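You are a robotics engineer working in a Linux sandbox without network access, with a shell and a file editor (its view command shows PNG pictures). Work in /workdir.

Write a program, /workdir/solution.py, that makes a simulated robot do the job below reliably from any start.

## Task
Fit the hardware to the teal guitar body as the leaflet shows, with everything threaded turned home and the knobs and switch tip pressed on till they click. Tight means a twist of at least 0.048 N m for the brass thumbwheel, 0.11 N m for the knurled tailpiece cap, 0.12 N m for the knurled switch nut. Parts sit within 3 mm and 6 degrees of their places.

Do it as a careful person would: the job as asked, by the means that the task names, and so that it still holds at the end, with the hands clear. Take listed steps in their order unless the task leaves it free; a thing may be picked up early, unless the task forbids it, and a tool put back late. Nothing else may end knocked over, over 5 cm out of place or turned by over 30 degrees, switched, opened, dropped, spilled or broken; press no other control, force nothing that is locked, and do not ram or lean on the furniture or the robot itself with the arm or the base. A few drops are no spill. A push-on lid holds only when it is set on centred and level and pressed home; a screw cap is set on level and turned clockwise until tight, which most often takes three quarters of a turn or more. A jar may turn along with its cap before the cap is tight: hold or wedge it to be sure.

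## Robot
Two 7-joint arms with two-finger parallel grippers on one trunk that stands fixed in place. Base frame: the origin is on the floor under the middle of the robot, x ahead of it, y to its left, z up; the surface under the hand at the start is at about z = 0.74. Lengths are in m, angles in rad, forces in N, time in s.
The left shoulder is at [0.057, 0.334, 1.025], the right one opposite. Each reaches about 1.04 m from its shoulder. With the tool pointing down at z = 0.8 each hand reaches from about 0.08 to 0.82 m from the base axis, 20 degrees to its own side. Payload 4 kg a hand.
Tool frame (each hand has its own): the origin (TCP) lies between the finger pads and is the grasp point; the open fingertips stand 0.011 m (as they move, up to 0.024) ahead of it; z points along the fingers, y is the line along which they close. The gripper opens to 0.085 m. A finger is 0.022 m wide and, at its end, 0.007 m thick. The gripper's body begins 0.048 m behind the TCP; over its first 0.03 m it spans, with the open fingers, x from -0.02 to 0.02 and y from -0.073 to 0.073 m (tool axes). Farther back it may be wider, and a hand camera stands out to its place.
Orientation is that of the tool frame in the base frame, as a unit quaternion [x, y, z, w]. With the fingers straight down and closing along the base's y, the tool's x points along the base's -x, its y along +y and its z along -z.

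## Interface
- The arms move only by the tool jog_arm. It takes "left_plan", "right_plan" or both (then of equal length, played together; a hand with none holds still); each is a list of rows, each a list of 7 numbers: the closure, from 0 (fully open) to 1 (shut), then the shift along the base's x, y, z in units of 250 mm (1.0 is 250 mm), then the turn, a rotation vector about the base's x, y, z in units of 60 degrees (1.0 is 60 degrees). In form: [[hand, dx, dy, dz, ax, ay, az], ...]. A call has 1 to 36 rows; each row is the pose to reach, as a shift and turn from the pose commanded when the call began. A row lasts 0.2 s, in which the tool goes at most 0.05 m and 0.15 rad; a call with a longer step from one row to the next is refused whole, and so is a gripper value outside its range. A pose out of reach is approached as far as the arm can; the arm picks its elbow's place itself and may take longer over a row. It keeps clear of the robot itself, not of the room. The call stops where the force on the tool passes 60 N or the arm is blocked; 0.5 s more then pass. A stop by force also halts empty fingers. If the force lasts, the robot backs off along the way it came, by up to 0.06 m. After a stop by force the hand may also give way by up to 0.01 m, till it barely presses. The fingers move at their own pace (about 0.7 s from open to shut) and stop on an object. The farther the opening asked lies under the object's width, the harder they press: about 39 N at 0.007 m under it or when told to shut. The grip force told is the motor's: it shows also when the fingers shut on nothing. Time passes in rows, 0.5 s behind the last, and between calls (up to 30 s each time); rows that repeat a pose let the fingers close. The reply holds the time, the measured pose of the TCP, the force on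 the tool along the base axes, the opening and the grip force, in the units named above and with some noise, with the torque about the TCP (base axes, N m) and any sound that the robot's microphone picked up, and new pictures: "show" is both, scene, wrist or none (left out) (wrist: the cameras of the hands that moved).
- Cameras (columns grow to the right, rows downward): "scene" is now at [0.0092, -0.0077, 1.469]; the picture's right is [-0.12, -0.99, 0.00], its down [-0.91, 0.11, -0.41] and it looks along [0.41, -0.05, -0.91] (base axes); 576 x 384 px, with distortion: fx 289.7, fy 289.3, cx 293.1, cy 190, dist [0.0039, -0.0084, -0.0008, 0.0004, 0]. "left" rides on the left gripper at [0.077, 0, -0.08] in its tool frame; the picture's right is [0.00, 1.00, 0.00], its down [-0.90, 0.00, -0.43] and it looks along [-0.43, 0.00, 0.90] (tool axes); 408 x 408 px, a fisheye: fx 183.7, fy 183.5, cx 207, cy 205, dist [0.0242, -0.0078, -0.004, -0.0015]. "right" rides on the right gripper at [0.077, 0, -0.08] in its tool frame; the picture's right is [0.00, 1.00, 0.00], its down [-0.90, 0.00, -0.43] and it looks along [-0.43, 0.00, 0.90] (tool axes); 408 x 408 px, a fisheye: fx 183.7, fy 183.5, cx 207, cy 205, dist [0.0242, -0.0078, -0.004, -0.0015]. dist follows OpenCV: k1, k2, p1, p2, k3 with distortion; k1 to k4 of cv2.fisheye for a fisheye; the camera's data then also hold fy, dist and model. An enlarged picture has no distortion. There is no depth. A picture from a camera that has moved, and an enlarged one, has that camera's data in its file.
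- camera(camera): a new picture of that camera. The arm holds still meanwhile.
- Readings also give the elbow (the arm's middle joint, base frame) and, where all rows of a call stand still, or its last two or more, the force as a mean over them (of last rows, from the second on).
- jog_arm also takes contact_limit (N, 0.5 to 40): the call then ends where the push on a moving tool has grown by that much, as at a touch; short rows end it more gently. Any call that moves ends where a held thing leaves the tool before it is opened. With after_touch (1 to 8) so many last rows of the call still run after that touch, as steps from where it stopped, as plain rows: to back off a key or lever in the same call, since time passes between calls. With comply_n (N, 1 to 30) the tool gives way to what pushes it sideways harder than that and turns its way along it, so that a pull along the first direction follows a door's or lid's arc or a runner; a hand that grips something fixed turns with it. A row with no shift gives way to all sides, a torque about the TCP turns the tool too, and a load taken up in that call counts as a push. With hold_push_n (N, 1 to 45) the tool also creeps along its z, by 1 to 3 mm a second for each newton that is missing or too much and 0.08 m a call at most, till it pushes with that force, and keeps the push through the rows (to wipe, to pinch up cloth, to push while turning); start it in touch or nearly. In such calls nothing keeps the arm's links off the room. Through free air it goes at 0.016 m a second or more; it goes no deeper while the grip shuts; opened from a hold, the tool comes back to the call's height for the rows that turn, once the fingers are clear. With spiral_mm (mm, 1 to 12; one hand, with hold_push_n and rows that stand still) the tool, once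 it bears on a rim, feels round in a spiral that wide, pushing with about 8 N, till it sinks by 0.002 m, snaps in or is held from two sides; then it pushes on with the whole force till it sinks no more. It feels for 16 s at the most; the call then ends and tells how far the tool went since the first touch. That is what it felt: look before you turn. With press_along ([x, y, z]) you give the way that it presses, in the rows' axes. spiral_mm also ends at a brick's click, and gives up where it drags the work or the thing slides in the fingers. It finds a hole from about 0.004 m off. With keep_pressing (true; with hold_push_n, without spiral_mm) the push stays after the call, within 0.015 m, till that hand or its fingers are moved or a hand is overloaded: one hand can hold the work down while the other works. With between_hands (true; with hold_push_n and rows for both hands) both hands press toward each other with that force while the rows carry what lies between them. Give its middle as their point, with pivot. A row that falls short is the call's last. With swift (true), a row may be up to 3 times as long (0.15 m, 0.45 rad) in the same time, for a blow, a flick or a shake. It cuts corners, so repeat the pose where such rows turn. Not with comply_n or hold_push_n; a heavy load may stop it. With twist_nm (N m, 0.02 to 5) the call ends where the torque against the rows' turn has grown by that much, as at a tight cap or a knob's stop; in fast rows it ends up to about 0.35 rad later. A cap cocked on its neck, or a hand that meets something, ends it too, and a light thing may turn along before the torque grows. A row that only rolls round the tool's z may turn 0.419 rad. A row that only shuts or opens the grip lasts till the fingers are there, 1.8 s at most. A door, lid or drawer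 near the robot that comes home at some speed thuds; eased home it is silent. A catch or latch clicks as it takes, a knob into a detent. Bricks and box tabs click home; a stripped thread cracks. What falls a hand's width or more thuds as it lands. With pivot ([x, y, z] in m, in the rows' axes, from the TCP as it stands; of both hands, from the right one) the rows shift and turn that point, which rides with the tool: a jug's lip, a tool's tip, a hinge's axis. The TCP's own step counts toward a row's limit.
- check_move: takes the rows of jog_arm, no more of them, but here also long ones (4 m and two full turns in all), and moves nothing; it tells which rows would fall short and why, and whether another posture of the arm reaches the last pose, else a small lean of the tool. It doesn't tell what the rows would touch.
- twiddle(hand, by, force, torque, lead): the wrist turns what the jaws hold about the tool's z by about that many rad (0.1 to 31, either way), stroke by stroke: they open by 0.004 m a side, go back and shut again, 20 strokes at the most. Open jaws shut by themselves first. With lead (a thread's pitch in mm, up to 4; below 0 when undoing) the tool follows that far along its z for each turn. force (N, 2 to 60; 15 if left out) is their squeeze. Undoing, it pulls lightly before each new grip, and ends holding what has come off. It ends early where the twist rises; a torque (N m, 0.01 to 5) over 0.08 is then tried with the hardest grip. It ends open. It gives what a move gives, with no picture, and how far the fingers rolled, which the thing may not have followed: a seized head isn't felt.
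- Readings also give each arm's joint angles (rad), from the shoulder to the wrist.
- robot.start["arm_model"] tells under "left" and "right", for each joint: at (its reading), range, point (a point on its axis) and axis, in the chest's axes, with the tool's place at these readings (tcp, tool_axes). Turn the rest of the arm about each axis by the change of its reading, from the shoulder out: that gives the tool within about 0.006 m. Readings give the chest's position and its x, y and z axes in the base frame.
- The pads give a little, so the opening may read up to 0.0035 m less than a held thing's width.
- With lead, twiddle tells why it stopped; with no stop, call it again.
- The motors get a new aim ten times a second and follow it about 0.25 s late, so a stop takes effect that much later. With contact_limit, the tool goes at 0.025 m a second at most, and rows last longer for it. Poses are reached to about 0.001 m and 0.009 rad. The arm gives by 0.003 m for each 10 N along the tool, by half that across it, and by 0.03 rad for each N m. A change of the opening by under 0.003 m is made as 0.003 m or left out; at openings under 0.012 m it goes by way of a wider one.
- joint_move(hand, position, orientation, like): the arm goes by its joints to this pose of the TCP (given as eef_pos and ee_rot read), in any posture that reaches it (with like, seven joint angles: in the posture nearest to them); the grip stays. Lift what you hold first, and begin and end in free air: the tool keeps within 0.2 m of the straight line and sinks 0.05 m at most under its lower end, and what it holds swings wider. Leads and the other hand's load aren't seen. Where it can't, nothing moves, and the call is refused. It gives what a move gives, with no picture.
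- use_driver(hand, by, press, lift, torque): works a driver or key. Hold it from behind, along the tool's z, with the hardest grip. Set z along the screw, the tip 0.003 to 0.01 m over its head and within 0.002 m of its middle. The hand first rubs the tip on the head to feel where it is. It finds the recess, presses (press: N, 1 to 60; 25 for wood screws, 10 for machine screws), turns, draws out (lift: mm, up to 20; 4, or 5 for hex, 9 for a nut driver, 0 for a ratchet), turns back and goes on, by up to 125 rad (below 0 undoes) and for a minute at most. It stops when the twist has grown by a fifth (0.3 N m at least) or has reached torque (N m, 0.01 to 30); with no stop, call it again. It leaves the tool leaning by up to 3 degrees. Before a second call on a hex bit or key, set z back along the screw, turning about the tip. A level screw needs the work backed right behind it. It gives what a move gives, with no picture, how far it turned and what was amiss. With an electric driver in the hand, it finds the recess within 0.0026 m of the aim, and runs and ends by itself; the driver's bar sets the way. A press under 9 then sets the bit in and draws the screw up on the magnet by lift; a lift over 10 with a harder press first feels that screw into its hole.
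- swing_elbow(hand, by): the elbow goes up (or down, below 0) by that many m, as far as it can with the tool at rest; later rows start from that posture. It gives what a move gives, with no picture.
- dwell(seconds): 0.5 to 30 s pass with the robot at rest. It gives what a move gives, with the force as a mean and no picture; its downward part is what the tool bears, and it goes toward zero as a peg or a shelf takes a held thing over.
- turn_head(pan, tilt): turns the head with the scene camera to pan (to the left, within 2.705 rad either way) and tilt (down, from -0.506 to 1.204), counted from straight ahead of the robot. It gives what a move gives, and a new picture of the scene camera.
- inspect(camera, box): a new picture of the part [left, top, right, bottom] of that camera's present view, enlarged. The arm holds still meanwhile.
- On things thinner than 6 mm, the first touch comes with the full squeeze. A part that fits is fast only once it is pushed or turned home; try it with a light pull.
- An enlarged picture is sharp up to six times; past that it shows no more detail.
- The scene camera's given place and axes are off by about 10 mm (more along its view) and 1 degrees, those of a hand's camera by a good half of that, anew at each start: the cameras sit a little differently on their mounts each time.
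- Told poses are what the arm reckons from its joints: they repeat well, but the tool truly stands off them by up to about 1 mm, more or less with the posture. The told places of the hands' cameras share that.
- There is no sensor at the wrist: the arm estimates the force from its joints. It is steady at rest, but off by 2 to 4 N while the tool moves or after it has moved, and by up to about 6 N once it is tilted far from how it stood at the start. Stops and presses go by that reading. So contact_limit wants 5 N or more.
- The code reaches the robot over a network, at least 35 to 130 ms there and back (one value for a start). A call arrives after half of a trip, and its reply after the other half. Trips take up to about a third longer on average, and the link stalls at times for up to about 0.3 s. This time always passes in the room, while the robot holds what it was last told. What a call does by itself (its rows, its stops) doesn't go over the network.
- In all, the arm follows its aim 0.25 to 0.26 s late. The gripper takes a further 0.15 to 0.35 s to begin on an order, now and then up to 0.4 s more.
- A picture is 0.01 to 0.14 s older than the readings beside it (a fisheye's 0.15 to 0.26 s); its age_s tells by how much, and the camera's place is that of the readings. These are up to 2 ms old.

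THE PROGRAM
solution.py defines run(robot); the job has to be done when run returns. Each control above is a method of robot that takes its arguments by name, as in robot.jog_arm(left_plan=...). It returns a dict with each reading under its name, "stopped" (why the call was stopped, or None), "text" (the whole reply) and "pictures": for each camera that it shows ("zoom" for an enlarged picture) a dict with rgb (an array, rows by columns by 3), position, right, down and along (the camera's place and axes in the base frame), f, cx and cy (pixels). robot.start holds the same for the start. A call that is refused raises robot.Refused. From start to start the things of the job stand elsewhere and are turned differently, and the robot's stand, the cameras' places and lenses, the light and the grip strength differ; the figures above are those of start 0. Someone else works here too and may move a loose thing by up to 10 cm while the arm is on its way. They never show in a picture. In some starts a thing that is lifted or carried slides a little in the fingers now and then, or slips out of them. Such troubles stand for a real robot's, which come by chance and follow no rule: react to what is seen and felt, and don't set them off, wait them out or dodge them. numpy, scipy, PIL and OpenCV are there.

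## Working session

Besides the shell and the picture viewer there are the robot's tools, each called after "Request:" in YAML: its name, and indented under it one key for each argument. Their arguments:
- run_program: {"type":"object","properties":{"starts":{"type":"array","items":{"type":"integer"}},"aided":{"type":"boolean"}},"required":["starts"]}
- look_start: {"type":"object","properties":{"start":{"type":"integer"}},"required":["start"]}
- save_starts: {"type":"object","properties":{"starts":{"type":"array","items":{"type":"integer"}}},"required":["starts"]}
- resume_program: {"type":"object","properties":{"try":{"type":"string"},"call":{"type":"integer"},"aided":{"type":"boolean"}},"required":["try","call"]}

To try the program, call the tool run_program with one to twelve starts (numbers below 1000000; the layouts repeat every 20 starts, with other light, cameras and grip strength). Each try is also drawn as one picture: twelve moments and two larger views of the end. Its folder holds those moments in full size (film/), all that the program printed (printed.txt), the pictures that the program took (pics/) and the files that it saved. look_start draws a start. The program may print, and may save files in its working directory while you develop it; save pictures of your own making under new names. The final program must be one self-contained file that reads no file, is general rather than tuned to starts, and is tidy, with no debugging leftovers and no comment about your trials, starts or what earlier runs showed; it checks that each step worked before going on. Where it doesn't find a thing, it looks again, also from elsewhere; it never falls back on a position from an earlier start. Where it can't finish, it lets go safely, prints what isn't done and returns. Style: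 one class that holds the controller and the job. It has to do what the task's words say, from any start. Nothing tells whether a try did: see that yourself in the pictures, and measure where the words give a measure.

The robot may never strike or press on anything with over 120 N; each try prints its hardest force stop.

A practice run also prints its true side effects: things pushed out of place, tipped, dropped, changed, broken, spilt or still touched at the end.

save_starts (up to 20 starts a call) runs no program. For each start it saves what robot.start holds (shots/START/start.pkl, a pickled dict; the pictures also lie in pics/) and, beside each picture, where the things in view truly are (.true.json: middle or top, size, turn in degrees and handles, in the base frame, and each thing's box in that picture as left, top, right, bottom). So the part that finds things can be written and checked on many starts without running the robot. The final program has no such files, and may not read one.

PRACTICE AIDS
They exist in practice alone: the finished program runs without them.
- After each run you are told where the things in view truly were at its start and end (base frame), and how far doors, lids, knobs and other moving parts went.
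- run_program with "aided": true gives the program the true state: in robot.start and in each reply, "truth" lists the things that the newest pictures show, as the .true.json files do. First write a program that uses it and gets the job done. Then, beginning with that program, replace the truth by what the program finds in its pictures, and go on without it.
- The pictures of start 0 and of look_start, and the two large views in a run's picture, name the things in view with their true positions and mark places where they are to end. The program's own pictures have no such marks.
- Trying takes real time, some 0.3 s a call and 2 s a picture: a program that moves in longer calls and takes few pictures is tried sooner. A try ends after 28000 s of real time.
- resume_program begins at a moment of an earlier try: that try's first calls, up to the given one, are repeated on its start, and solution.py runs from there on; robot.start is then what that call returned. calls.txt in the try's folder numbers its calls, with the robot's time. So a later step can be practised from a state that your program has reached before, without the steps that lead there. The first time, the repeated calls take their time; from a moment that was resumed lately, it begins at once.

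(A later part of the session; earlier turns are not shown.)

```bash
cd /workdir && cat src/core.py src/shapes.py
```

```text
import itertools
import math

import cv2
import numpy as np
from scipy.spatial.transform import Rotation


class Record:
    def __init__(self, **fields):
        vars(self).update(fields)


# ---------------------------------------------------------------- poses (4x4, mm and rad)

UP = np.array([0.0, 0.0, 1.0])


def pose(p=(0, 0, 0), turn=(0, 0, 0)):
    T = np.eye(4)
    T[:3, :3] = cv2.Rodrigues(np.array(turn, float))[0]
    T[:3, 3] = p
    return T


def shift(x=0.0, y=0.0, z=0.0):
    return pose((x, y, z))


def spin(x=0.0, y=0.0, z=0.0):
    return pose(turn=(x, y, z))


def inverse(T):
    return np.linalg.inv(T)


def apply(T, points):
    return np.asarray(points, float) @ T[:3, :3].T + T[:3, 3]


def turn_of(T):
    return Rotation.from_matrix(T[:3, :3]).as_rotvec()


def twist_of(T):
    return np.r_[T[:3, 3], turn_of(T)]


def placed(T, p):
    out = T.copy()
    out[:3, 3] = p
    return out


def between(A, B, share):
    return placed(pose(turn=share * turn_of(B @ inverse(A))) @ A, A[:3, 3] + share * (B[:3, 3] - A[:3, 3]))


def heading(v):
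    return math.atan2(v[1], v[0])


def wrap(angle, period=2 * math.pi):
    return (angle + period / 2) % period - period / 2


def norm(v):
    return float(np.linalg.norm(v))


def leg(hypotenuse, other):
    return math.sqrt(max(hypotenuse ** 2 - other ** 2, 0))


def unit(v):
    return v / max(norm(v), 1e-9)


# ---------------------------------------------------------------- solids and their edges

def solid(profile, at=(0, 0), core=(0, 0), hollow=False, rims=None, sides=True, knurled=False):
    """A rectangle of half sizes `core`, widened by the radii of `profile`: (radius, height) pairs.

    `rims` lists the profile's corners that show as edges even inside its outline (all of them if left out).
    """
    profile = np.array(profile, float)
    return Record(at=np.array(at, float), core=np.array(core, float), r=profile[:, 0], z=profile[:, 1],
                  hollow=hollow, rims=range(len(profile)) if rims is None else rims, sides=sides, knurled=knurled)


def inside(solids, points, margin=0.0):
    """Which points lie in the solids grown by `margin`; hollow ones cut into those before them."""
    x, y, z = points[..., 0], points[..., 1], points[..., 2]
    hit = np.zeros(x.shape, bool)
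    for s in solids:
        grow = -margin if s.hollow else margin
        ends = abs(margin) if s.hollow and margin < 0 else grow
        dx, dy = np.abs(x - s.at[0]) - s.core[0], np.abs(y - s.at[1]) - s.core[1]
        out = np.hypot(np.maximum(dx, 0), np.maximum(dy, 0)) + np.minimum(np.maximum(dx, dy), 0)
        here = (z >= s.z[0] - ends) & (z <= s.z[-1] + ends) & (out <= np.interp(z, s.z, s.r) + grow)
        hit = hit & ~here if s.hollow else hit | here
    return hit


def rim_samples(s, k, step):
    """Points and tangents round the k-th corner of a solid's profile."""
    r, (a, b) = s.r[k], s.core
    count = max(int(r * math.pi / 2 / step + 0.5), 0 if a or b else 3)
    points, tangents = [], []
    for q, (sx, sy) in enumerate(((1, 1), (-1, 1), (-1, -1), (1, -1))):
        t = (q + (np.arange(count) + 0.5) / max(count, 1)) * math.pi / 2
        points.append(np.c_[sx * a + r * np.cos(t), sy * b + r * np.sin(t)])
        tangents.append(np.c_[-np.sin(t), np.cos(t)])
        half = b if q % 2 else a
        n = int(2 * half / step + 0.5)
        t = ((np.arange(n) + 0.5) / max(n, 1) * 2 - 1) * half
        edge = np.full(n, sx * (a + r) if q % 2 else sy * (b + r))
        points.append(np.c_[edge, t] if q % 2 else np.c_[t, edge])
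        tangents.append(np.tile((0.0, 1.0) if q % 2 else (1.0, 0.0), (n, 1)))
    points, tangents = np.vstack(points) + s.at, np.vstack(tangents)
    return np.c_[points, np.full(len(points), s.z[k])], np.c_[tangents, np.zeros(len(points))]


def side_samples(s, eye, step):
    """Points and tangents along the two outlines that a solid's wall shows from `eye`."""
    points, tangents = [np.zeros((0, 3))], [np.zeros((0, 3))]
    for r0, z0, r1, z1 in zip(s.r, s.z, s.r[1:], s.z[1:]):
        n = int((z1 - z0) / step + 0.3)
        for sign in (1, -1) if n else ():
            corner = s.at
            for _ in range(2):
                d = eye[:2] - corner
                cos = (r0 + (r1 - r0) / (z1 - z0) * (eye[2] - z0)) / max(norm(d), 1e-6)
                angle = heading(d) + sign * math.acos(min(1.0, max(-1.0, cos)))
                out = np.array([math.cos(angle), math.sin(angle)])
                corner = s.at + np.sign(out) * s.core
            if abs(cos) < 0.9:
                a, b = np.r_[corner + r0 * out, z0], np.r_[corner + r1 * out, z1]
                points.append(a + np.outer((np.arange(n) + 0.5) / n, b - a))
                tangents.append(np.tile((b - a) / norm(b - a), (n, 1)))
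    return np.vstack(points), np.vstack(tangents)


def horizon_samples(s, k, eye, step):
    """The stretch of a rim that lies on the solid's outline as seen from `eye`."""
    points, tangents = rim_samples(s, k, step)
    ray = eye - points
    out = ray[:, 0] * tangents[:, 1] - ray[:, 1] * tangents[:, 0]
    r, z = np.r_[-1, s.r, -1], np.r_[s.z[0], s.z, s.z[-1]]
    below, above = (out * (z[i + 1] - z[i]) > ray[:, 2] * (r[i + 1] - r[i]) for i in (k, k + 1))
    return points[below != above], tangents[below != above]


def knurl_samples(s, eye, step):
    """A few of the ridges on a knurled wall that faces `eye`."""
    angles = heading(eye) + np.array([-0.7, -0.25, 0.25, 0.7] if math.hypot(*eye[:2]) > 1.3 * abs(eye[2] - s.z.mean()) else [])
    points = [(s.r[0] * math.cos(a), s.r[0] * math.sin(a), z) for a in angles for z in np.arange(s.z[0] + 2, s.z[-1] - 1, step)]
    return np.reshape(points, (-1, 3)), np.tile(UP, (len(points), 1))


def all_edges(solids, eye, step):
    """Points and tangents on the edges of solids, without holes and marks that `eye` sees nearly edge on."""
    pieces = [rim_samples(s, k, step) for s in solids for k in s.rims
              if (s.sides and not s.hollow) or abs(eye[2] - s.z[k]) > 0.33 * norm(eye[:2] - s.at)]
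    pieces.append(np.zeros((2, 0, 3)))
    for s in solids:
        if s.sides and not s.hollow:
            pieces += [horizon_samples(s, k, eye, step) for k in range(len(s.z)) if k not in s.rims]
            pieces += [side_samples(s, eye, step)] + ([knurl_samples(s, eye, step)] if s.knurled else [])
    return np.vstack([p for p, _ in pieces]), np.vstack([t for _, t in pieces])


def hidden(solids, points, eye, margin=-0.15):
    """Which points have one of the solids between them and `eye`."""
    ray = eye - points
    ray /= np.linalg.norm(ray, axis=1, keepdims=True)
    steps = np.r_[0.6, np.arange(1.2, 20, 1.4), np.geomspace(21, 110, 8)]
    return inside(solids, points[:, None] + ray[:, None] * steps[:, None], margin).any(axis=1)


# ---------------------------------------------------------------- pictures

def camera_pose(picture):
    axes = np.column_stack([picture[k] for k in ("right", "down", "along")])
    u, _, vt = np.linalg.svd(axes)
    T = np.eye(4)
    T[:3, :3], T[:3, 3] = u @ vt, 1000 * np.array(picture["position"])
    return T


def project(lens, points):
    """Pixels of points given in the camera's frame."""
    x, y, z = points[..., 0], points[..., 1], points[..., 2]
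    if lens.dist is None:
        scale = 1 / np.maximum(z, 1.0)
    else:
        r = np.maximum(np.hypot(x, y), 1e-9)
        t = np.arctan2(r, z)
        scale = t * (1 + sum(k * t ** (2 * i + 2) for i, k in enumerate(lens.dist))) / r
    return np.stack([lens.cx + lens.fx * x * scale, lens.cy + lens.fy * y * scale], axis=-1)


def lens_of(picture):
    fisheye = picture.get("model") == "fisheye"
    return Record(fx=picture["f"], fy=picture.get("fy", picture["f"]), cx=picture["cx"], cy=picture["cy"],
                  dist=list(picture["dist"]) if fisheye else None, size=picture["rgb"].shape[1::-1])


def prepare(rgb):
    """The picture smoothed and brought to a common brightness, and the gradient that its grain gives."""
    image = cv2.GaussianBlur(rgb.astype(np.float32), (0, 0), 0.8)
    image *= 130 / max(float(np.percentile(image.max(axis=2), 60)), 60.0)
    slope = np.linalg.norm(image[1:-1, 2:] - image[1:-1, :-2], axis=2) / 2
    return image, float(np.percentile(slope, 40))


def sample(image, pixels):
    flat = pixels.reshape(len(pixels), -1, 2).astype(np.float32)
    values = cv2.remap(image, flat, None, cv2.INTER_LINEAR, borderMode=cv2.BORDER_REPLICATE)
    return values.reshape(pixels.shape[:-1] + image.shape[2:])


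def in_frame(lens, pixels, border=2):
    return ((pixels >= border) & (pixels <= np.array(lens.size) - 1 - border)).all(axis=-1)


def edge_strength(view, pixels, normals, reach):
    """How clearly (0 to 1) an edge crosses each normal at every whole pixel within `reach`."""
    along = normals[:, ::-1] * (1, -1)
    across = np.arange(-reach - 2, reach + 3)
    taps = np.linspace(-2.4, 2.4, 5)
    grid = (pixels[:, None, None] + across[:, None, None] * normals[:, None, None]
            + taps[:, None] * along[:, None, None])
    colours = sample(view.image, grid)
    slope = (colours[:, 2:] - colours[:, :-2]) / 2
    level = np.linalg.norm(slope.mean(axis=2), axis=-1)
    aslant = np.linalg.norm(colours[:, 1:-1, -1] - colours[:, 1:-1, 0], axis=-1) / 4.8
    peak = (level[:, 1:-1] >= level[:, :-2]) & (level[:, 1:-1] > level[:, 2:])
    bend = np.minimum(level[:, :-2] - 2 * level[:, 1:-1] + level[:, 2:], -1e-6)
    offset = across[2:-2] + np.clip((level[:, :-2] - level[:, 2:]) / (2 * bend), -0.5, 0.5)
    clear = np.maximum(level - 0.7 * aslant - 0.6 * view.grain, 0)[:, 1:-1]
    return peak * clear / (clear + 2.0 + view.grain), offset


# ---------------------------------------------------------------- what the things look like (mm)

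def block(a, b, corner, z0, z1, **options):
    return solid([(corner, z0), (corner, z1)], core=(a - corner, b - corner), **options)


def drum(r, z0, z1, **options):
    return solid([(r, z0), (r, z1)], **options)


def pin(r, z0, z1, at):
    return solid([(r, z0), (r, z1 - 1), (r - 1, z1)], at=at, rims=[1, 2])


def poles(r, z):
    return [drum(r, z - 0.1, z, at=(10.2 * i - 25.5, y), rims=[1], sides=False) for i in range(6) for y in (9.5, -9.5)]


def kind(name, hand, solids, half, height, tone, wall, span, bite, usual=(0,), fallen=(), rights=30, flips=False, bonus=0.0):
    """A sort of part: z is its way up, x its length; `flips` if it looks the same upside down.

    The pads take it by a `wall` (from and to which height), `span` apart and best `bite` deep. It rests at some
    `usual` tilts and at others once `fallen`; let go at a tilt under `rights` it stands up. `bonus` favours it over
    plainer shapes in a search.
    """
    return Record(name=name, hand=hand, solids=solids, half=half, height=height, tone=tone, wall=wall, span=span, bite=bite,
                  usual=usual, rests=usual + fallen, rights=rights, flips=flips, bonus=bonus, round=half[0] == half[1])


TIPPED = 30
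TONES = {"grey": ((0.28, 0.6), (0.85, 1.12), (0.75, 1.15)), "metal": ((0.22, 2), (0.75, 1.15), (0.42, 1.2)),
         "silver": ((0.45, 2), (0.75, 1.15), (0.42, 1.2)), "black": ((0, 0.27), (0.75, 1.2), (0.55, 1.3)),
         "cream": ((0.35, 2), (0.8, 1.08), (0.5, 0.92)), "brass": ((0.35, 2), (0.7, 1.05), (0.25, 0.8)),
         "amber": ((0.35, 2), (0.4, 0.78), (0, 0.27))}
PAD = kind("foam pad", "right", [block(32.9, 16.8, 0.5, 0, 11.8)], (33, 17), 12, "grey", (0, 11.8), 33.6, 6.8, fallen=(90,), rights=45, flips=True)
SILVER = kind("silver pickup", "right", [block(34.7, 18.8, 3, 0, 27.5)] + poles(2.45, 27.7),
              (35, 19), 28, "silver", (0, 27.5), 37.6, 9, fallen=(90, 180, 270), rights=40, bonus=0.15)
BLACK = kind("black pickup", "right", [block(34.9, 18.9, 3, 0, 24.1)]
             + [block(34.9, 9.15, 9.15, 24.1, 27.3, at=(0, y), rims=[1]) for y in (9.5, -9.5)] + poles(2.35, 27.8),
             (35, 19), 28, "black", (0, 24.1), 37.8, 6.1, fallen=(90, 180, 270), rights=40, bonus=0.1)
RING = kind("pickup ring", "right", [block(43.8, 23.3, 3, 0, 8.9), block(35.7, 19.7, 2, 0, 8.9, hollow=True)],
            (44, 23.5), 9, "cream", (0, 8.9), 46.6, 7.4, rights=50, flips=True, bonus=0.15)
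WHEEL = kind("thumbwheel", "left", [drum(8.8, 0, 5), drum(2.65, 0, 5, hollow=True)],
             (9, 9), 5, "brass", (0, 5), 17.6, 5.5, fallen=(90, 180), rights=45, flips=True)
BRIDGE = kind("saddle bridge", "left", [block(43.8, 6.75, 0.3, 0, 8.8), solid([(3.6, 8.8), (0.3, 12)], core=(27.5, 0.4))]
              + [drum(3.15, 0, 8.8, at=(x, 0), hollow=True) for x in (37, -37)],
              (44, 7), 12, "metal", (0, 8.8), 13.5, 7.3, (0, 90), (180, 270), rights=42, bonus=0.08)
BAR = kind("tailpiece", "left", [block(50.7, 8.85, 0.3, 0, 13.7)] + [drum(4.6, 0, 13.7, at=(x, 0), hollow=True) for x in (41, -41)],
           (51, 9), 14, "metal", (0, 13.7), 17.7, 11.7, (0, 90), rights=42, flips=True)
CAP = kind("tailpiece cap", "left", [drum(7.85, 0, 13.8, knurled=True), drum(4.1, 0, 10, hollow=True, rims=[0])],
           (8, 8), 14, "metal", (0, 13.8), 15.7, 11.8, (0, TIPPED, 90, 180), rights=36)
JACK = kind("jack plate", "left", [solid([(8.1, 0), (9.6, 1.3), (9.6, 19.5)], rims=[1]),
                                   solid([(16, 19.5), (16, 20.3), (15, 21.6)], rims=[2]), drum(7.5, 21.6, 24.1),
                                   drum(4.6, 24.1, 25.4, rims=[1]), drum(3.2, 10, 25.4, hollow=True, rims=[1])],
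            (16, 16), 25.4, "metal", (19.5, 21), 32, 4, (0, 71), rights=12, bonus=0.15)
WASHER = kind("switch washer", "right", [drum(15, 0, 2), drum(6.4, 0, 2, hollow=True)],
              (15, 15), 2, "cream", (0, 2), 30, 4.5, rights=50, flips=True)
NUT = kind("switch nut", "right", [drum(9.7, 0, 6), drum(6.3, 0, 6, hollow=True)],
           (10, 10), 6, "metal", (0, 6), 19.4, 5.8, fallen=(90, 180), rights=45, flips=True)
KNOB = [solid([(11.3, 0), (11.9, 0.6), (11.55, 14), (10.2, 16.2)], rims=[0, 3]), drum(5.8, 16.2, 16.6, rims=[1], sides=False),
        drum(3.1, 0, 12, hollow=True, rims=[0])]
AMBER, VOLUME = (kind(tone + " knob", "left", KNOB, (11.8, 11.8), 16.6, tone, (0.6, 14), 23.5, 11, (0, TIPPED, 90, 180), rights=35, bonus=0.08)
                 for tone in ("amber", "black"))
TIP = kind("switch tip", "right", [solid([(3.8, 0), (5, 4.2), (5, 13.9), (3.8, 17.2)], rims=[0, 3]), drum(2.1, 0, 10, hollow=True, rims=[0])],
           (5, 5), 17.2, "cream", (4.2, 13.9), 10, 9.9, (0, 90, 180), rights=11)

# The body's frame lies in its face: x across, y toward the tail.
BODY_HEIGHT = 44.0
CAVITY_DEPTH, POCKET_DEPTH = 26.0, 15.7
BRIDGE_CAVITY, NECK_CAVITY = (0, 29.3), (0, -56.7)
POSTS, STUDS = [(37, 81.3), (-37, 81.3)], [(41, 129.3), (-41, 129.3)]
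POTS = [(-114, 133.3), (-118, 85.3), (-104, 38.3), (-90, -8.7)]
SWITCH, JACK_HOLE = (-92, -60.7), (-72, 173.3)
FITTINGS = (
    [s for at in POSTS for s in (drum(5.2, 0, 2.5, at=at, rims=[1], sides=False), pin(2.45, 2.5, 19, at))]
    + [s for at in STUDS for s in (drum(7, 0, 3, at=at, rims=[1], sides=False), pin(3.95, 3, 25, at))]
    + [s for at in POTS for s in (drum(5.5, 0, 2, at=at, rims=[], sides=False), pin(2.95, 2, 16, at))]
    + [solid([(5.95, 0), (5.95, 7.2), (5.3, 7.9)], at=SWITCH, rims=[0, 2]), drum(3.4, 7.9, 13.4, at=SWITCH, rims=[1]),
       pin(1.95, 13.4, 26, SWITCH)])
RECESSES = (
    [block(36, 20, 3, -CAVITY_DEPTH, 0, at=at, hollow=True, rims=[1]) for at in (BRIDGE_CAVITY, NECK_CAVITY)]
    + [block(28, 37, 3, -POCKET_DEPTH, 0, at=(0, -135), hollow=True, rims=[]),
       drum(10.3, -25, 0, at=JACK_HOLE, hollow=True, rims=[1])]
    + [drum(2.1, -POCKET_DEPTH - 0.1, -POCKET_DEPTH, at=(x, y), hollow=True, rims=[1]) for x in (18, -18) for y in (-110.7, -152.7)])
WOOD = [block(a, b, 1, -BODY_HEIGHT, 0, at=(0, y), rims=[], sides=False) for a, b, y in ((108, 156, 34), (33, 30, -141))] + RECESSES
BODY = WOOD + FITTINGS
OUTLINE = np.array([(x, y, 0.0) for x, y in (
    (33, -172), (43, -156), (58, -160), (69, -172), (78, -200), (92, -219), (108, -212), (119, -198), (128, -170), (128, -142),
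    (110, -70), (108, -44), (114, -16), (144, 39), (156, 74), (158, 112), (148, 148), (120, 182), (88, 204), (44, 216),
    (0, 220), (-55, 214), (-86, 206), (-118, 186), (-138, 166), (-153, 136), (-158, 105), (-154, 71), (-132, 6), (-126, -48),
    (-131, -119), (-124, -148), (-112, -158), (-100, -156), (-74, -128), (-62, -125), (-48, -131), (-40, -146), (-34, -171))])
FACE = np.vstack([OUTLINE, [(-30, -171, 0), (-30, -96, 0), (30, -96, 0), (30, -171, 0)]])
POCKET_MOUTH = [(-10, -171.5, -POCKET_DEPTH), (10, -171.5, -POCKET_DEPTH)]


def within_outline(points):
    """Which points, in the body's frame, lie within its outline."""
    a, b = OUTLINE[:, None], np.roll(OUTLINE, 1, axis=0)[:, None]
    x, y = points[:, 0], points[:, 1]
    side = (b[..., 0] - a[..., 0]) * (y - a[..., 1]) > (x - a[..., 0]) * (b[..., 1] - a[..., 1])
    return (((a[..., 1] > y) != (b[..., 1] > y)) & (side == (b[..., 1] > a[..., 1]))).sum(axis=0) % 2 == 1


def beyond_rim(body, point):
    """How far outside the body's outline a point lies."""
    return -cv2.pointPolygonTest(np.float32(OUTLINE[:, :2]), tuple(apply(inverse(body), (*point[:2], 0))[:2]), True)


BOARD_HEIGHT, STAND_HEIGHT = 8.0, 7.0
BOARD = [block(160, 100, 0.5, 0, BOARD_HEIGHT, rims=[1], sides=False)]
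BOARD_EDGES = [((-130, -100), (130, -100)), ((160, -70), (160, 70)), ((130, 100), (-130, 100)), ((-160, 70), (-160, -70))]
BENCH_FRONT = 210.0
LEAFLET = [block(153, 211, 0.5, -3, 0, at=(153, 0), rims=[1], sides=False)]
LEAFLET_LEAN = spin(y=-math.pi / 3)
RAG_HEIGHT = 130.0
CAMERA_AND_WRIST = [((30, -25, -130), (105, 25, -68)), ((30, -46, -168), (88, 46, -140)), ((-48, -48, -360), (48, 48, -200))]
CABINET = [block(500, 150, 1, 0, 330, at=(0, -450))]


def tip_reach(width):
    """How far the fingertips stand ahead of the TCP."""
    return leg(59.2, width / 2 - 4.9) - 33.4


def gripper_boxes(width):
    """The hand as boxes in the tool's frame: their low and high corners."""
    y, z = width / 2, tip_reach(width)
    half = [((-11, y, z - 37.5), (11, y + 6.7, z)), ((-7, y + 6, z - 38), (7, y + 11, z - 3)),
            ((-7, y + 6, z - 38), (7, y + 15, z - 9)), ((-14, y + 1, z - 60), (14, y + 19, z - 36)),
            ((-20, y + 1, -60), (20, y + 33, z - 42)), ((-20, 0, -90), (20, max(y + 33, 64), -48))]
    boxes = half + [((lo[0], -hi[1], lo[2]), (hi[0], -lo[1], hi[2])) for lo, hi in half]
    return np.array(boxes + [((-40, -44, -200), (40, 44, -80)), ((-57, -24, -124), (-30, 24, -84))], float)


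def finger_edges(width):
    """Points and tangents on the edges of the pads that a hand's own camera sees."""
    tip = tip_reach(width)
    back, lines = tip - 37.5, []
    for side in (1, -1):
        face, seam, outer = (side * (width / 2 + y) for y in (0.05, 1.65, 6.65))
        lines += [((11, seam, back), (11, seam, tip - 5), 14), ((11, outer, back), (11, outer, tip - 5), 14),
                  ((-11, face, back), (-11, face, tip - 5), 14), ((11, face, back), (11, outer, back), 6),
                  ((-6, face, tip), (6, face, tip), 8), ((9.6, face, tip - 1.4), (9.6, outer, tip - 1.4), 6),
                  ((-11, face, back), (-11, seam, back), 2), ((11, face, back), (-11, face, back), 8)]
    points = np.vstack([a + np.outer((np.arange(n) + 0.5) / n, np.subtract(b, a)) for a, b, n in lines])
    tangents = np.vstack([np.tile(np.subtract(b, a) / norm(np.subtract(b, a)), (n, 1)) for a, b, n in lines])
    return points, tangents


def gripper_skin(width):
    """Points all over the hand, its camera and the wrist, in the tool's frame."""
    points = []
    for low, high in [*gripper_boxes(width), *CAMERA_AND_WRIST]:
        counts = np.ceil(np.subtract(high, low) / (4 if high[2] > -10 else 9 if high[2] > -130 else 24)).astype(int) + 1
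        grid = np.stack(np.meshgrid(*map(np.linspace, low, high, counts)), axis=-1).reshape(-1, 3)
        points.append(grid[((grid == low) | (grid == high)).any(axis=1)])
    return np.vstack(points)


def seat(kind, at, home, entry, rest=None, tips=None, twist=None):
    """A part's place on the body, with the heights of its foot: `home`, at the `entry`, and at `rest` when only laid on.

    One that doesn't get home by itself is pressed on, or turned with the fingertips at `tips` up to a `twist` (N m).
    """
    return Record(kind=kind, pose=shift(*at, home), entry=entry, rest=home if rest is None else rest, tips=tips, twist=twist,
                  pressed=rest is not None and twist is None, part=None, fast=False, felt=False, done=False)


def leaflet_steps():
    return ([seat(PAD, at, -CAVITY_DEPTH, 0) for at in (BRIDGE_CAVITY, NECK_CAVITY)]
            + [seat(BLACK, BRIDGE_CAVITY, -14, 0), seat(SILVER, NECK_CAVITY, -14, 0)]
            + [seat(RING, at, 0, 13) for at in (BRIDGE_CAVITY, NECK_CAVITY)]
            + [seat(WHEEL, at, 3, 19, 6.7, 2.5, 0.09) for at in POSTS]
            + [seat(BAR, (0, STUDS[0][1]), 3, 25), seat(BRIDGE, (0, POSTS[0][1]), 8, 19)]
            + [seat(CAP, at, 17.3, 25, 22.7, 19.5, 0.15) for at in STUDS]
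            + [seat(JACK, JACK_HOLE, -19.5, 0), seat(WASHER, SWITCH, 0, 8), seat(NUT, SWITCH, 2, 8, 7.4, 3.5, 0.165)]
            + [seat(kind, at, 3.2, 16, 4.3) for kind, at in zip((AMBER, AMBER, VOLUME, VOLUME), POTS)]
            + [seat(TIP, SWITCH, 14.2, 25, 21.5)])
```

```bash
cd /workdir && cat src/fit.py && sed -n 1,140p src/find.py
```

```text
# ---------------------------------------------------------------- fitting models to pictures
#
# A sighting holds a view, edge samples of a model, and the chain of poses that carries the samples into the
# camera's frame. A link of the chain is a fixed pose or the name of one that is sought.

def chained(chain, sought):
    T = np.eye(4)
    for link in chain:
        T = T @ (sought[link] if isinstance(link, str) else link)
    return T


def behind_boxes(boxes, eye, points):
    ray = points - eye
    ray = np.where(np.abs(ray) < 1e-9, 1e-9, ray)[:, None]
    a, b = (boxes[:, 0] - eye) / ray, (boxes[:, 1] - eye) / ray
    enter, leave = np.minimum(a, b).max(axis=2), np.maximum(a, b).min(axis=2)
    return ((enter < leave) & (enter < 0.995) & (leave > 0)).any(axis=1)


def behind_body(view, points):
    """Which points beside or under the body its rim hides from a view."""
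    eye, points = apply(inverse(view.body), view.camera[:3, 3]), apply(inverse(view.body), points)
    low = np.flatnonzero(points[:, 2] < -8)
    crossings = points[low] + (eye - points[low]) * ((-8 - points[low, 2:]) / (eye[2] - points[low, 2:]))
    hit = np.zeros(len(points), bool)
    hit[low] = within_outline(crossings) & (~within_outline(points[low]) | (points[low, 2] < -CAVITY_DEPTH - 3))
    return hit


def sight(view, solids, T, chain=("thing",), step=1.5, others=()):
    """The edges of solids at pose T that this view can show, as a sighting of the poses in `chain`."""
    eye = apply(inverse(T), view.camera[:3, 3])
    points, tangents = all_edges(solids, eye, step)
    pixels = project(view.lens, apply(inverse(view.camera) @ T, points))
    keep = in_frame(view.lens, pixels, -30)
    if view.known is not None and keep.any():
        keep &= sample(view.known, pixels)[:, 0] < 128
    points, tangents = points[keep], tangents[keep]
    keep = ~hidden(solids, points, eye)
    for other, at in others:
        M = inverse(at) @ T
        keep &= ~hidden(other, apply(M, points), apply(M, eye), margin=0.3)
    keep &= ~behind_body(view, apply(T, points))
    M = inverse(view.tool) @ T
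    keep &= ~behind_boxes(gripper_boxes(view.width), apply(M, eye), apply(M, points))
    return Record(view=view, points=points[keep], tangents=tangents[keep], chain=[inverse(view.camera), *chain])


def mark_known(view, things):
    """Notes where the edges of known things run in a view, so that they won't be taken for those of another."""
    known = np.zeros((*view.image.shape[:2], 3), np.uint8)
    for solids, T in things:
        seen = apply(inverse(view.camera) @ T, sight(view, solids, T, step=1.0).points)
        for pixel, depth in zip(project(view.lens, seen), seen[:, 2]):
            cv2.circle(known, np.int32(pixel + 0.5).tolist(), int(1.3 * view.lens.fx / max(depth, 50) + 0.5), (255,), -1)
    view.known = known


def image_edges(view, M, points, tangents):
    """The samples in the camera's frame, their pixels, the edges' normals there, and which of them can be used."""
    seen = apply(M, points)
    pixels = project(view.lens, seen)
    run = project(view.lens, seen + 0.1 * tangents @ M[:3, :3].T) - pixels
    length = np.linalg.norm(run, axis=1)
    usable = in_frame(view.lens, pixels, 4) & (seen[:, 2] > 20)
    usable &= length > 0.03 * view.lens.fx / np.linalg.norm(seen, axis=1)
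    return seen, pixels, run[:, ::-1] * (1, -1) / np.maximum(length, 1e-9)[:, None], usable


def edge_terms(sighting, M, reach):
    """For each usable sample: where it is, how its pixel follows it, how far off its edge lies, and a weight."""
    view = sighting.view
    seen, pixels, normals, usable = image_edges(view, M, sighting.points, sighting.tangents)
    if usable.sum() < 3:
        return None
    seen, pixels, normals = seen[usable], pixels[usable], normals[usable]
    slope = np.column_stack([((project(view.lens, seen + d) - pixels) * normals).sum(axis=1) / 0.01 for d in 0.01 * np.eye(3)])
    scale = np.linalg.norm(slope, axis=1)
    span = np.maximum(reach * scale, 1.5)
    strength, offset = edge_strength(view, pixels, normals, int(min(np.median(span), 40)) + 1)
    best = np.arange(len(seen)), (strength ** 2 * np.exp(-0.5 * (offset / (0.6 * span[:, None])) ** 2)).argmax(axis=1)
    miss, strength = offset[best], strength[best]
    return Record(seen=seen, slope=slope, miss=miss, usable=usable,
                  weight=strength ** 2 / (1 + (miss / (0.35 * span)) ** 2) ** 2,
                  support=np.minimum(1.25 * strength, 1) * np.exp(-0.5 * (miss / np.maximum(0.4 * scale, 1.0)) ** 2))


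def adjust(sightings, sought, priors, reaches):
    """Moves the sought poses till the models' edges lie on those in the pictures, looking less far each round.

    `priors` gives for each of them a pose and its spread along and about that pose's own axes.
    """
    sought = dict(sought)
    column = {name: slice(6 * i, 6 * i + 6) for i, name in enumerate(priors)}
    for reach in reaches:
        A, b = np.zeros((6 * len(priors),) * 2), np.zeros(6 * len(priors))
        for name, (centre, spread) in priors.items():
            stiffness = np.diag(1 / np.square(spread)) if np.ndim(spread) == 1 else spread
            A[column[name], column[name]] += stiffness
            b[column[name]] += stiffness @ twist_of(inverse(sought[name]) @ centre)
        for s in sightings:
            terms = edge_terms(s, chained(s.chain, sought), reach)
            if terms is None:
                continue
            J = np.zeros((len(terms.miss), len(b)))
            for i, link in enumerate(s.chain):
                if isinstance(link, str) and link in column:
                    M = chained(s.chain[:i + 1], sought)
                    slope = terms.slope @ M[:3, :3]
                    J[:, column[link]] = np.c_[slope, np.cross(apply(inverse(M), terms.seen), slope)]
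            weight = terms.weight / max(1.0, reach ** 2)
            A += J.T @ (J * weight[:, None])
            b += J.T @ (weight * terms.miss)
        step = np.linalg.solve(A, b)
        for name in priors:
            sought[name] = sought[name] @ pose(step[column[name]][:3], step[column[name]][3:])
    return sought


def borne_out(sightings, sought):
    """How well (0 to 1) the pictures bear out each sample of the models' edges."""
    terms = [edge_terms(s, chained(s.chain, sought), 0.6) for s in sightings]
    return np.concatenate([np.zeros(0)] + [t.support for t in terms if t is not None])


def support(sightings, sought):
    """The share of the models' edges that the pictures bear out."""
    samples = borne_out(sightings, sought)
    return float(samples.sum() / max(len(samples), 20))


def edge_field(view, angle, tolerance):
    """How strongly each pixel has an edge with its normal at `angle` within `tolerance` pixels."""
    if not hasattr(view, "field"):
        gx, gy = (cv2.Sobel(view.image, cv2.CV_32F, *d) / 8 for d in ((1, 0), (0, 1)))
        c, s = (cv2.GaussianBlur(v.sum(axis=2), (0, 0), 1.0) for v in (gx * gx - gy * gy, 2 * gx * gy))
        power = np.hypot(c, s) + 1e-6
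        level = np.sqrt(power)
        ridge = level > 0.8 * cv2.dilate(level, np.ones((3, 3), np.uint8))
        clear = np.maximum(level - 0.8 * view.grain - 0.5, 0) * ridge
        view.field = c / power, s / power, clear / (clear + 1.5 + view.grain)
    c, s, clear = view.field
    field = clear * np.clip(2.2 * (c * math.cos(2 * angle) + s * math.sin(2 * angle)) - 1.0, 0, 1)
    size = 2 * max(int(round(tolerance)), 1) + 1
    field = cv2.dilate(field.astype(np.float32), cv2.getStructuringElement(cv2.MORPH_ELLIPSE, (size, size)))
    return cv2.blur(field, (size // 2 * 2 - 1,) * 2)


def best_move(sightings, sought, name, turns, shifts, tolerance):
    """Tries every turn with every shift on one sought pose, in its own axes, and gives the best."""
    scores = np.zeros((len(turns), len(shifts)))
    for s in sightings:
        distance = np.linalg.norm(apply(chained(s.chain, sought), s.points), axis=1).mean() if len(s.points) else 1e9
        fields = np.stack([edge_field(s.view, k * math.pi / 8, tolerance * s.view.lens.fx / distance) for k in range(8)])
        lead = chained(s.chain[:[isinstance(link, str) and link == name for link in s.chain].index(True) + 1], sought)
        for i, turn in enumerate(turns):
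            M = chained(s.chain, {**sought, name: sought[name] @ turn})
            seen, _, normals, _ = image_edges(s.view, M, s.points, s.tangents)
            bins = np.round(np.arctan2(normals[:, 1], normals[:, 0]) * 8 / math.pi).astype(int) % 8
            pixels = project(s.view.lens, (seen + (shifts @ lead[:3, :3].T)[:, None]).astype(np.float32))
            u, v = np.clip(np.round(pixels), 0, np.array(s.view.lens.size) - 1).astype(int).transpose(2, 0, 1)
            scores[i] += (fields[bins, v, u] * in_frame(s.view.lens, pixels)).sum(axis=1)
    i, j = np.unravel_index(scores.argmax(), scores.shape)
    return sought[name] @ shift(*shifts[j]) @ turns[i]


def lattice(x, y, z, step):
    axes = [step * np.arange(-int(n / step), int(n / step) + 1) for n in (x, y, z)]
    return np.stack(np.meshgrid(*axes), axis=-1).reshape(-1, 3)




# ---------------------------------------------------------------- searching the bench
#
# A chart lays pictures from several places flat on the bench. An edge at some height falls on the same spot
# from all of them only in the chart's layer for that height.

MARGIN = 60
FREE, LEVEL, STEADY = (4, 4, 4, 0.2, 0.2, 0.1), (4, 4, 1, 3e-4, 3e-4, 0.1), (3, 3, 0.4, 0.003, 0.003, 0.03)


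def chart_of(views, low, high, level):
    low, size = np.floor(low) - MARGIN, np.ceil(np.subtract(high, low)).astype(int) + 2 * MARGIN
    x, y = np.meshgrid(*(low[i] + np.arange(2 * size[i], dtype=np.float32) / 2 for i in (0, 1)), indexing="ij")
    ground, stations = np.dstack([x, y, np.full_like(x, level)]), {}
    for view in views:
        M = inverse(view.camera)
        rows, columns = np.nonzero(in_frame(view.lens, project(view.lens, apply(M, ground[::16, ::16]))))
        if not len(rows):
            continue
        part = tuple(slice(max(16 * v.min() - 16, 0), 16 * v.max() + 32) for v in (rows, columns))
        pixels = project(view.lens, apply(M, ground[part]))
        flat, seen = Record(image=sample(view.image, pixels), grain=view.grain), in_frame(view.lens, pixels, 4)
        fields = stations.setdefault(view.stop, (view.camera[:3, 3], np.zeros((8, *size), np.float32)))[1]
        for k in range(8):
            field = (edge_field(flat, -k * math.pi / 8, 2) * seen)[::2, ::2]
            kept = fields[k, part[0].start // 2:, part[1].start // 2:][:field.shape[0], :field.shape[1]]
            np.maximum(kept, field, out=kept)
    for _, fields in stations.values():
        fields -= 0.6 * np.stack([cv2.GaussianBlur(f, (0, 0), 4) for f in fields])
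    return Record(low=low, size=size, level=level, stations=list(stations.values()), layers={})


def layer(chart, z):
    if z not in chart.layers:
        total = np.zeros((8, *chart.size), np.float32)
        for eye, fields in chart.stations:
            scale = (eye[2] - chart.level) / (eye[2] - z)
            x, y = (eye[:2] - chart.low) * (1 - scale)
            for k in range(8):
                total[k] += cv2.warpAffine(fields[k], np.array([[scale, 0, y], [0, scale, x]]), tuple(chart.size[::-1]),
                                           flags=cv2.INTER_LINEAR | cv2.WARP_INVERSE_MAP)
        chart.layers[z] = (total * (120 / len(chart.stations))).astype(np.int8)
    return chart.layers[z]


def match(chart, points, tangents, margin):
    """For each spot of the chart, how well it shows these edges when they are shifted there."""
    rows, columns = chart.size - 2 * margin
    total = np.zeros((rows, columns), np.int16)
    bins = np.round(np.arctan2(tangents[:, 1], tangents[:, 0]) * 8 / math.pi).astype(int) % 8
    for (i, j), z, k in zip(np.round(points[:, :2]).astype(int) + margin, np.round(points[:, 2] / 2) * 2, bins):
        total += layer(chart, z)[k, i:i + rows, j:j + columns]
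    return total * np.float32(1 / (120 * len(points)))


def best_matches(chart, points, tangents, turns, count, apart, margin=np.array([MARGIN, MARGIN])):
    best, which = np.full(chart.size - 2 * margin, -1, np.float32), np.zeros(chart.size - 2 * margin, int)
    for n, M in enumerate(turns):
        score = match(chart, apply(M, points), tangents @ M[:3, :3].T, margin)
        np.putmask(which, score > best, n)
        np.maximum(best, score, out=best)
    found = []
    for _ in range(count):
        i, j = np.unravel_index(best.argmax(), best.shape)
        found.append(shift(*(chart.low + margin + (i, j))) @ turns[which[i, j]])
        cv2.circle(best, (int(j), int(i)), int(apart), -1, -1)
    return found


def middle_of(kind, T):
    return apply(T, (0, 0, kind.height / 2))


def outline_of_solids(solids, T):
    return apply(T, np.vstack([rim_samples(s, k, 3.0)[0] for s in solids if not s.hollow for k in range(len(s.z))]))


def outline_of(kind, T):
    """Points on a part's outer edges."""
    if not hasattr(kind, "outline"):
        kind.outline = outline_of_solids(kind.solids, np.eye(4))
    return apply(T, kind.outline)


def filling_of(kind, T):
    """Points all through a part."""
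    points = lattice(*kind.half, kind.height / 2, min(kind.half[1] / 7, kind.height / 4)) + (0, 0, kind.height / 2)
    return apply(T, points[inside(kind.solids, points, -0.7)][::3])


def tilt_of(T):
    return math.acos(min(1.0, max(-1.0, T[2, 2])))


def resting(kind, tilt, pitch=0):
    """A part tipped about its length and across it, with its middle over the origin and its lowest point at height 0."""
    T = spin(y=math.radians(pitch)) @ spin(x=math.radians(tilt)) @ shift(z=-kind.height / 2)
    return shift(z=-outline_of(kind, T)[:, 2].min()) @ T


def seen_from_above(kind, T, count=56):
    """The nearly level edges that a part shows from above."""
    eye = apply(inverse(T), (0, 0, 2000))
    points, tangents = all_edges(kind.solids, eye, 1.0)
    keep = ~hidden(kind.solids, points, eye, -0.4) & (np.abs(tangents @ T[2, :3]) < 0.6)
    pick = np.unique(np.linspace(0, keep.sum() - 1, count).astype(int))
    return apply(T, points[keep][pick]), tangents[keep][pick] @ T[:3, :3].T


def attitudes(kind, effort):
    """The tilts and pitches at which to seek a part: as laid out, also as fallen, or leaning on something."""
    if effort < 2:
        return [(tilt, 0) for tilt in (kind.rests if effort else kind.usual)]
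    if kind.round:
        return [(tilt, 0) for tilt in range(0, 181, 20)]
    return [*itertools.product(range(0, 180 if kind.flips else 360, 30), (0, 16, -16, 33, -33)), (0, 90), (180, 90)]


def candidates(chart, kind, tilt, pitch, floors, count):
    """The likeliest places for a kind of part in one attitude."""
    rest = resting(kind, tilt, pitch)
    points, tangents = seen_from_above(kind, rest)
    span = 180 if not kind.round else 360 if tilt % 180 else 1
    turns = [shift(z=z) @ spin(z=a) for z in floors for a in np.radians(np.arange(0, span, 15 if kind.round else 3))]
    return [T @ rest for T in best_matches(chart, points, tangents, turns, count, max(kind.half[1], 6))]


def showing(views, kind, T):
    """From each place, the view that shows a part best, and another if it is cut off in that."""
    points, ranked = outline_of(kind, T), {}
    for view in views:
        seen = apply(inverse(view.camera), points)
        share, sharpness = in_frame(view.lens, project(view.lens, seen)).mean(), view.lens.fx / max(seen[0, 2], 1)
        if share > 0.2 and sharpness > 0.7:
            ranked.setdefault(view.stop, []).append((share * sharpness, share, view))
    ranked = [sorted(some, key=lambda entry: -entry[0]) for some in ranked.values()]
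    return [entry[2] for some in ranked for entry in some[:1 if some[0][1] > 0.85 else 2]]
```

```bash
cd /workdir && sed -n 140,310p src/find.py
```

```text
def fit_part(kind, T, views, spread=FREE, reaches=(3, 2.2, 1.5, 1, 0.7), others=()):
    """A part's pose fitted to views from where it is roughly known, and how well they bear it out."""
    centre = shift(*middle_of(kind, T))
    link, found = inverse(centre) @ T, {"thing": centre}
    stiffness = np.diag(np.array(spread) ** -2.0)
    if kind.round:
        stiffness[3:, 3:] += 1e6 * np.outer(T[:3, 2], T[:3, 2])
    for some in (reaches[:2], reaches[2:]):
        seen = [sight(view, kind.solids, found["thing"] @ link, ("thing", link), 1.2 if kind.round else 2.5, others)
                for view in views]
        found = adjust(seen, found, {"thing": (centre, stiffness)}, some)
    return found["thing"] @ link, support(seen, found)


def upended(kind, T):
    return T @ shift(z=kind.height) @ spin(x=math.pi)


def other_way_round(kind, T, views):
    """Whether the views show a part's top where T has its foot."""
    def evidence(start):
        fitted = fit_part(kind, start, views, (1, 1, 1, 0.05, 0.05, 0.05), (1.5, 1, 0.7))[0]
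        return (borne_out([sight(view, kind.solids, fitted, step=1.2) for view in views], {"thing": fitted}) - 0.5).sum()

    return not kind.flips and evidence(upended(kind, T)) > evidence(T) + 2


def colour_of(kind, T, views):
    """A part's red, green and blue in the view that shows it with the least glare."""
    points, colours = filling_of(kind, T), [np.full(3, 255.0)]
    for view in views:
        pixels = project(view.lens, apply(inverse(view.camera), points))
        seen = in_frame(view.lens, pixels) & ~behind_body(view, points)
        if seen.mean() > 0.2:
            colours.append(np.median(sample(view.image, pixels[seen]), axis=0))
    return min(colours, key=sum) + 1


def off_colour(kind, colour):
    """From 0 if a colour suits a kind of part, to 1 if it can't be one."""
    (low, high), value = np.array(TONES[kind.tone]).T, np.array([colour[0] / 250, *(colour[1:] / colour[0])])
    return float(min(np.maximum(np.maximum(low - value, value - high), 0).sum() / 0.15, 1))


def lying_level(kind, T, tilt, floor):
    """The pose nearest to T in which a part rests squarely on a floor."""
    way = heading(T[:3, 2]) + math.pi / 2 if kind.round and 0 < tilt < 180 else heading(T[:3, 0])
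    if not kind.round and tilt % 180 and T[2, 1] < 0:
        way += math.pi
    return shift(*middle_of(kind, T)[:2], floor) @ spin(z=way) @ resting(kind, tilt)


def settle(kind, T, views, floors, others=()):
    """Fits a part from each way in which it may be resting near T: the best pose and its support."""
    tilt = min(kind.rests, key=lambda rest: abs(rest - math.degrees(tilt_of(T))))
    tilts = [rest for rest in kind.rests if rest != TIPPED and (rest == tilt or not kind.round)]
    tries = [(T, FREE)] + [(lying_level(kind, T, rest, floor), LEVEL) for floor in floors for rest in tilts]
    if not kind.round:
        middle = shift(*middle_of(kind, T)[:2], floors[0] + kind.height / 2 + 5)
        flat = inverse(middle) @ lying_level(kind, T, tilt, floors[0] + 5)
        tries += [(middle @ spin(0.15 * math.cos(a), 0.15 * math.sin(a)) @ flat, FREE) for a in np.arange(8) * math.pi / 4]
    fits = [(*fit_part(kind, start, views, spread, others=others), spread is LEVEL) for start, spread in tries]
    return max(fits, key=lambda fit: fit[1] + 0.04 * fit[2] + kind.bonus * (tilt_of(fit[0]) < 0.8))[:2]


def rock(kind, T, fit, views, others=()):
    """Tips a part that fits poorly about its ends and sides, as if it leant on something, in search of a clear fit."""
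    best = T, fit
    while 0.35 < best[1] < 0.75:
        start, way = best[0], heading(best[0][:3, 2 if kind.round else 0])
        frames = [shift(*middle_of(kind, start)) @ spin(z=way + a) for a in np.arange(4) * math.pi / 2]
        hinges = [frame @ shift(apply(inverse(frame), outline_of(kind, start))[:, 0].max()) for frame in frames]
        moves = [hinge @ spin(y=a) @ inverse(hinge) for hinge in hinges for a in (-0.35, -0.15, 0.15, 0.35)]
        moves += [shift(z=z) for z in (-9, -4, 4, 9)]
        found = max((fit_part(kind, M @ start, views, FREE, (4.5, 3, 2, 1.3, 0.7), others) for M in moves), key=lambda f: f[1])
        if found[1] < best[1] + 0.06:
            break
        best = found
    return best if best[1] >= 0.75 else (T, fit)


def overlap(a, b):
    """Whether two parts cover some of the same bench."""
    hulls = [cv2.convexHull(np.float32(outline_of(p.kind, p.pose)[:, :2])) for p in (a, b)]
    return cv2.intersectConvexConvex(*hulls)[0] > 0.2 * min(map(cv2.contourArea, hulls))


def floors_for(kind, floors):
    """The heights at which a kind of part may rest: the flat ones come on little stands."""
    return floors + [floors[0] + BOARD_HEIGHT + STAND_HEIGHT] * (kind.height < 7)


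def find_parts(chart, views, wanted, floors, possible, effort, least):
    """Picks out the wanted kinds of part in a chart, where it is `possible` for them to be and they fit at `least` so well."""
    pool = []
    for kind in {kind.name: kind for kind in wanted}.values():
        levels = floors_for(kind, floors) + [floors[0] + 4] * (not kind.round)
        heights = np.arange(floors[0], max(floors) + 27, 5.0) if effort == 2 else levels
        for tilt, pitch in attitudes(kind, effort):
            for T in candidates(chart, kind, tilt, pitch, heights, (10 if kind.round else 5) // max(effort, 1)):
                part, near = Record(kind=kind, pose=T, levels=levels, settled=False), showing(views, kind, T)
                if near and off_colour(kind, colour_of(kind, T, near)) < 1:
                    part.pose, part.support = fit_part(kind, T, near)
                    part.doubt = (0.4 * off_colour(kind, colour_of(kind, part.pose, near))
                                  + 0.04 * (tilt > 0) + 0.12 * (tilt == 180) - kind.bonus * (tilt in kind.usual))
                    pool.append(part)
    found, wanted = [], [kind.name for kind in wanted]
    while pool:
        part = max(pool, key=lambda p: p.support - p.doubt + 0.15 * (not p.settled))
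        if not part.settled:
            near = showing(views, part.kind, part.pose)
            part.pose, part.support = settle(part.kind, part.pose, near, part.levels)
            if effort == 2 and possible(part.kind, part.pose):
                part.pose, part.support = rock(part.kind, part.pose, part.support, near)
            part.settled = True
            continue
        if part.support - part.doubt < least:
            break
        pool = [p for p in pool if p is not part]
        if possible(part.kind, part.pose):
            found.append(part)
            wanted.remove(part.kind.name)
            pool = [p for p in pool if p.kind.name in wanted and not overlap(p, part)]
    return found


def find_board(chart, views, table):
    points, tangents = rim_samples(BOARD[0], 1, 6.0)
    turns = [shift(z=table) @ spin(z=a) for a in np.radians(np.arange(-7, 7.1, 0.7))]
    T = best_matches(chart, points, tangents, turns, 1, 1, np.array([176, 124]))[0]
    seen = [sight(view, BOARD, T, step=4.0) for view in views]
    found = adjust(seen, {"thing": T}, {"thing": (T, [4, 4, 2, 1e-5, 1e-5, 0.02])}, (2, 1.5, 1, 0.7))
    return found["thing"], support(seen, found)


def fit_ledge(views, ledge, search):
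    """Where an edge truly runs on both sides of a spot near it, and how well the views bear that out."""
    points = np.array([(0, side * y, 0) for side in (1, -1) for y in np.arange(16.0, 30.0)])
    tangents = np.tile((0.0, 1.0, 0.0), (len(points), 1))
    seen = [Record(view=view, points=points, tangents=tangents, chain=[inverse(view.camera), "ledge"]) for view in views]
    turns = [spin(z=a) for a in np.radians(np.arange(-12, 13, 3))]
    start = best_move(seen, {"ledge": ledge}, "ledge", turns, lattice(search, 0, 0, 1.0), 0.8)
    found = adjust(seen, {"ledge": start}, {"ledge": (start, [3, 1e-3, 0.3, 1e-5, 1e-5, 0.1])}, (2, 1.5, 1, 0.7))
    return found["ledge"], support(seen, found)


def prism(points, berth=0.0):
    return cv2.convexHull(np.float32(points[:, :2]))[:, 0], points[:, 2].max(), berth


def find_leaflet(view, body, table):
    """The wedge that the leaflet stands on, as a flight of prisms."""
    T = shift(body[0, 3] + 215, body[1, 3], table)
    seen = [sight(view, LEAFLET, T @ LEAFLET_LEAN, ("stand", LEAFLET_LEAN), 8.0)]
    turns = [spin(z=a) for a in np.radians(np.arange(-18, 18.1, 1))]
    T = best_move(seen, {"stand": T}, "stand", turns, lattice(80, 120, 0, 4.0), 3.0)
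    T = adjust(seen, {"stand": T}, {"stand": (T, [5, 5, 2, 1e-4, 1e-4, 0.03])}, (6, 4, 3, 2))["stand"]
    return [prism(apply(T, [(x, y, z + 24) for x in (0.577 * z, 180) for y in (-211, 211)]), 5.0) for z in range(0, 265, 24)]


def find_rag(views, low, high, table):
    """The outline of the red rag, if the views show it within a rectangle."""
    x, y = np.meshgrid(np.arange(low[0], high[0], 4.0), np.arange(low[1], high[1], 4.0), indexing="ij")
    ground, red = np.dstack([x, y, np.full(x.shape, table + 10)]), np.zeros(x.shape, bool)
    for view in views:
        pixels = project(view.lens, apply(inverse(view.camera), ground))
        r, g, b = (sample(view.image, pixels) + 3).transpose(2, 0, 1)
        red |= (r > 1.6 * g) & (g < 1.35 * b) & in_frame(view.lens, pixels)
    red = cv2.morphologyEx(np.uint8(red), cv2.MORPH_OPEN, np.ones((6, 6), np.uint8)) > 0
    return [prism(ground[red] + UP * RAG_HEIGHT)] if red.any() else []
```

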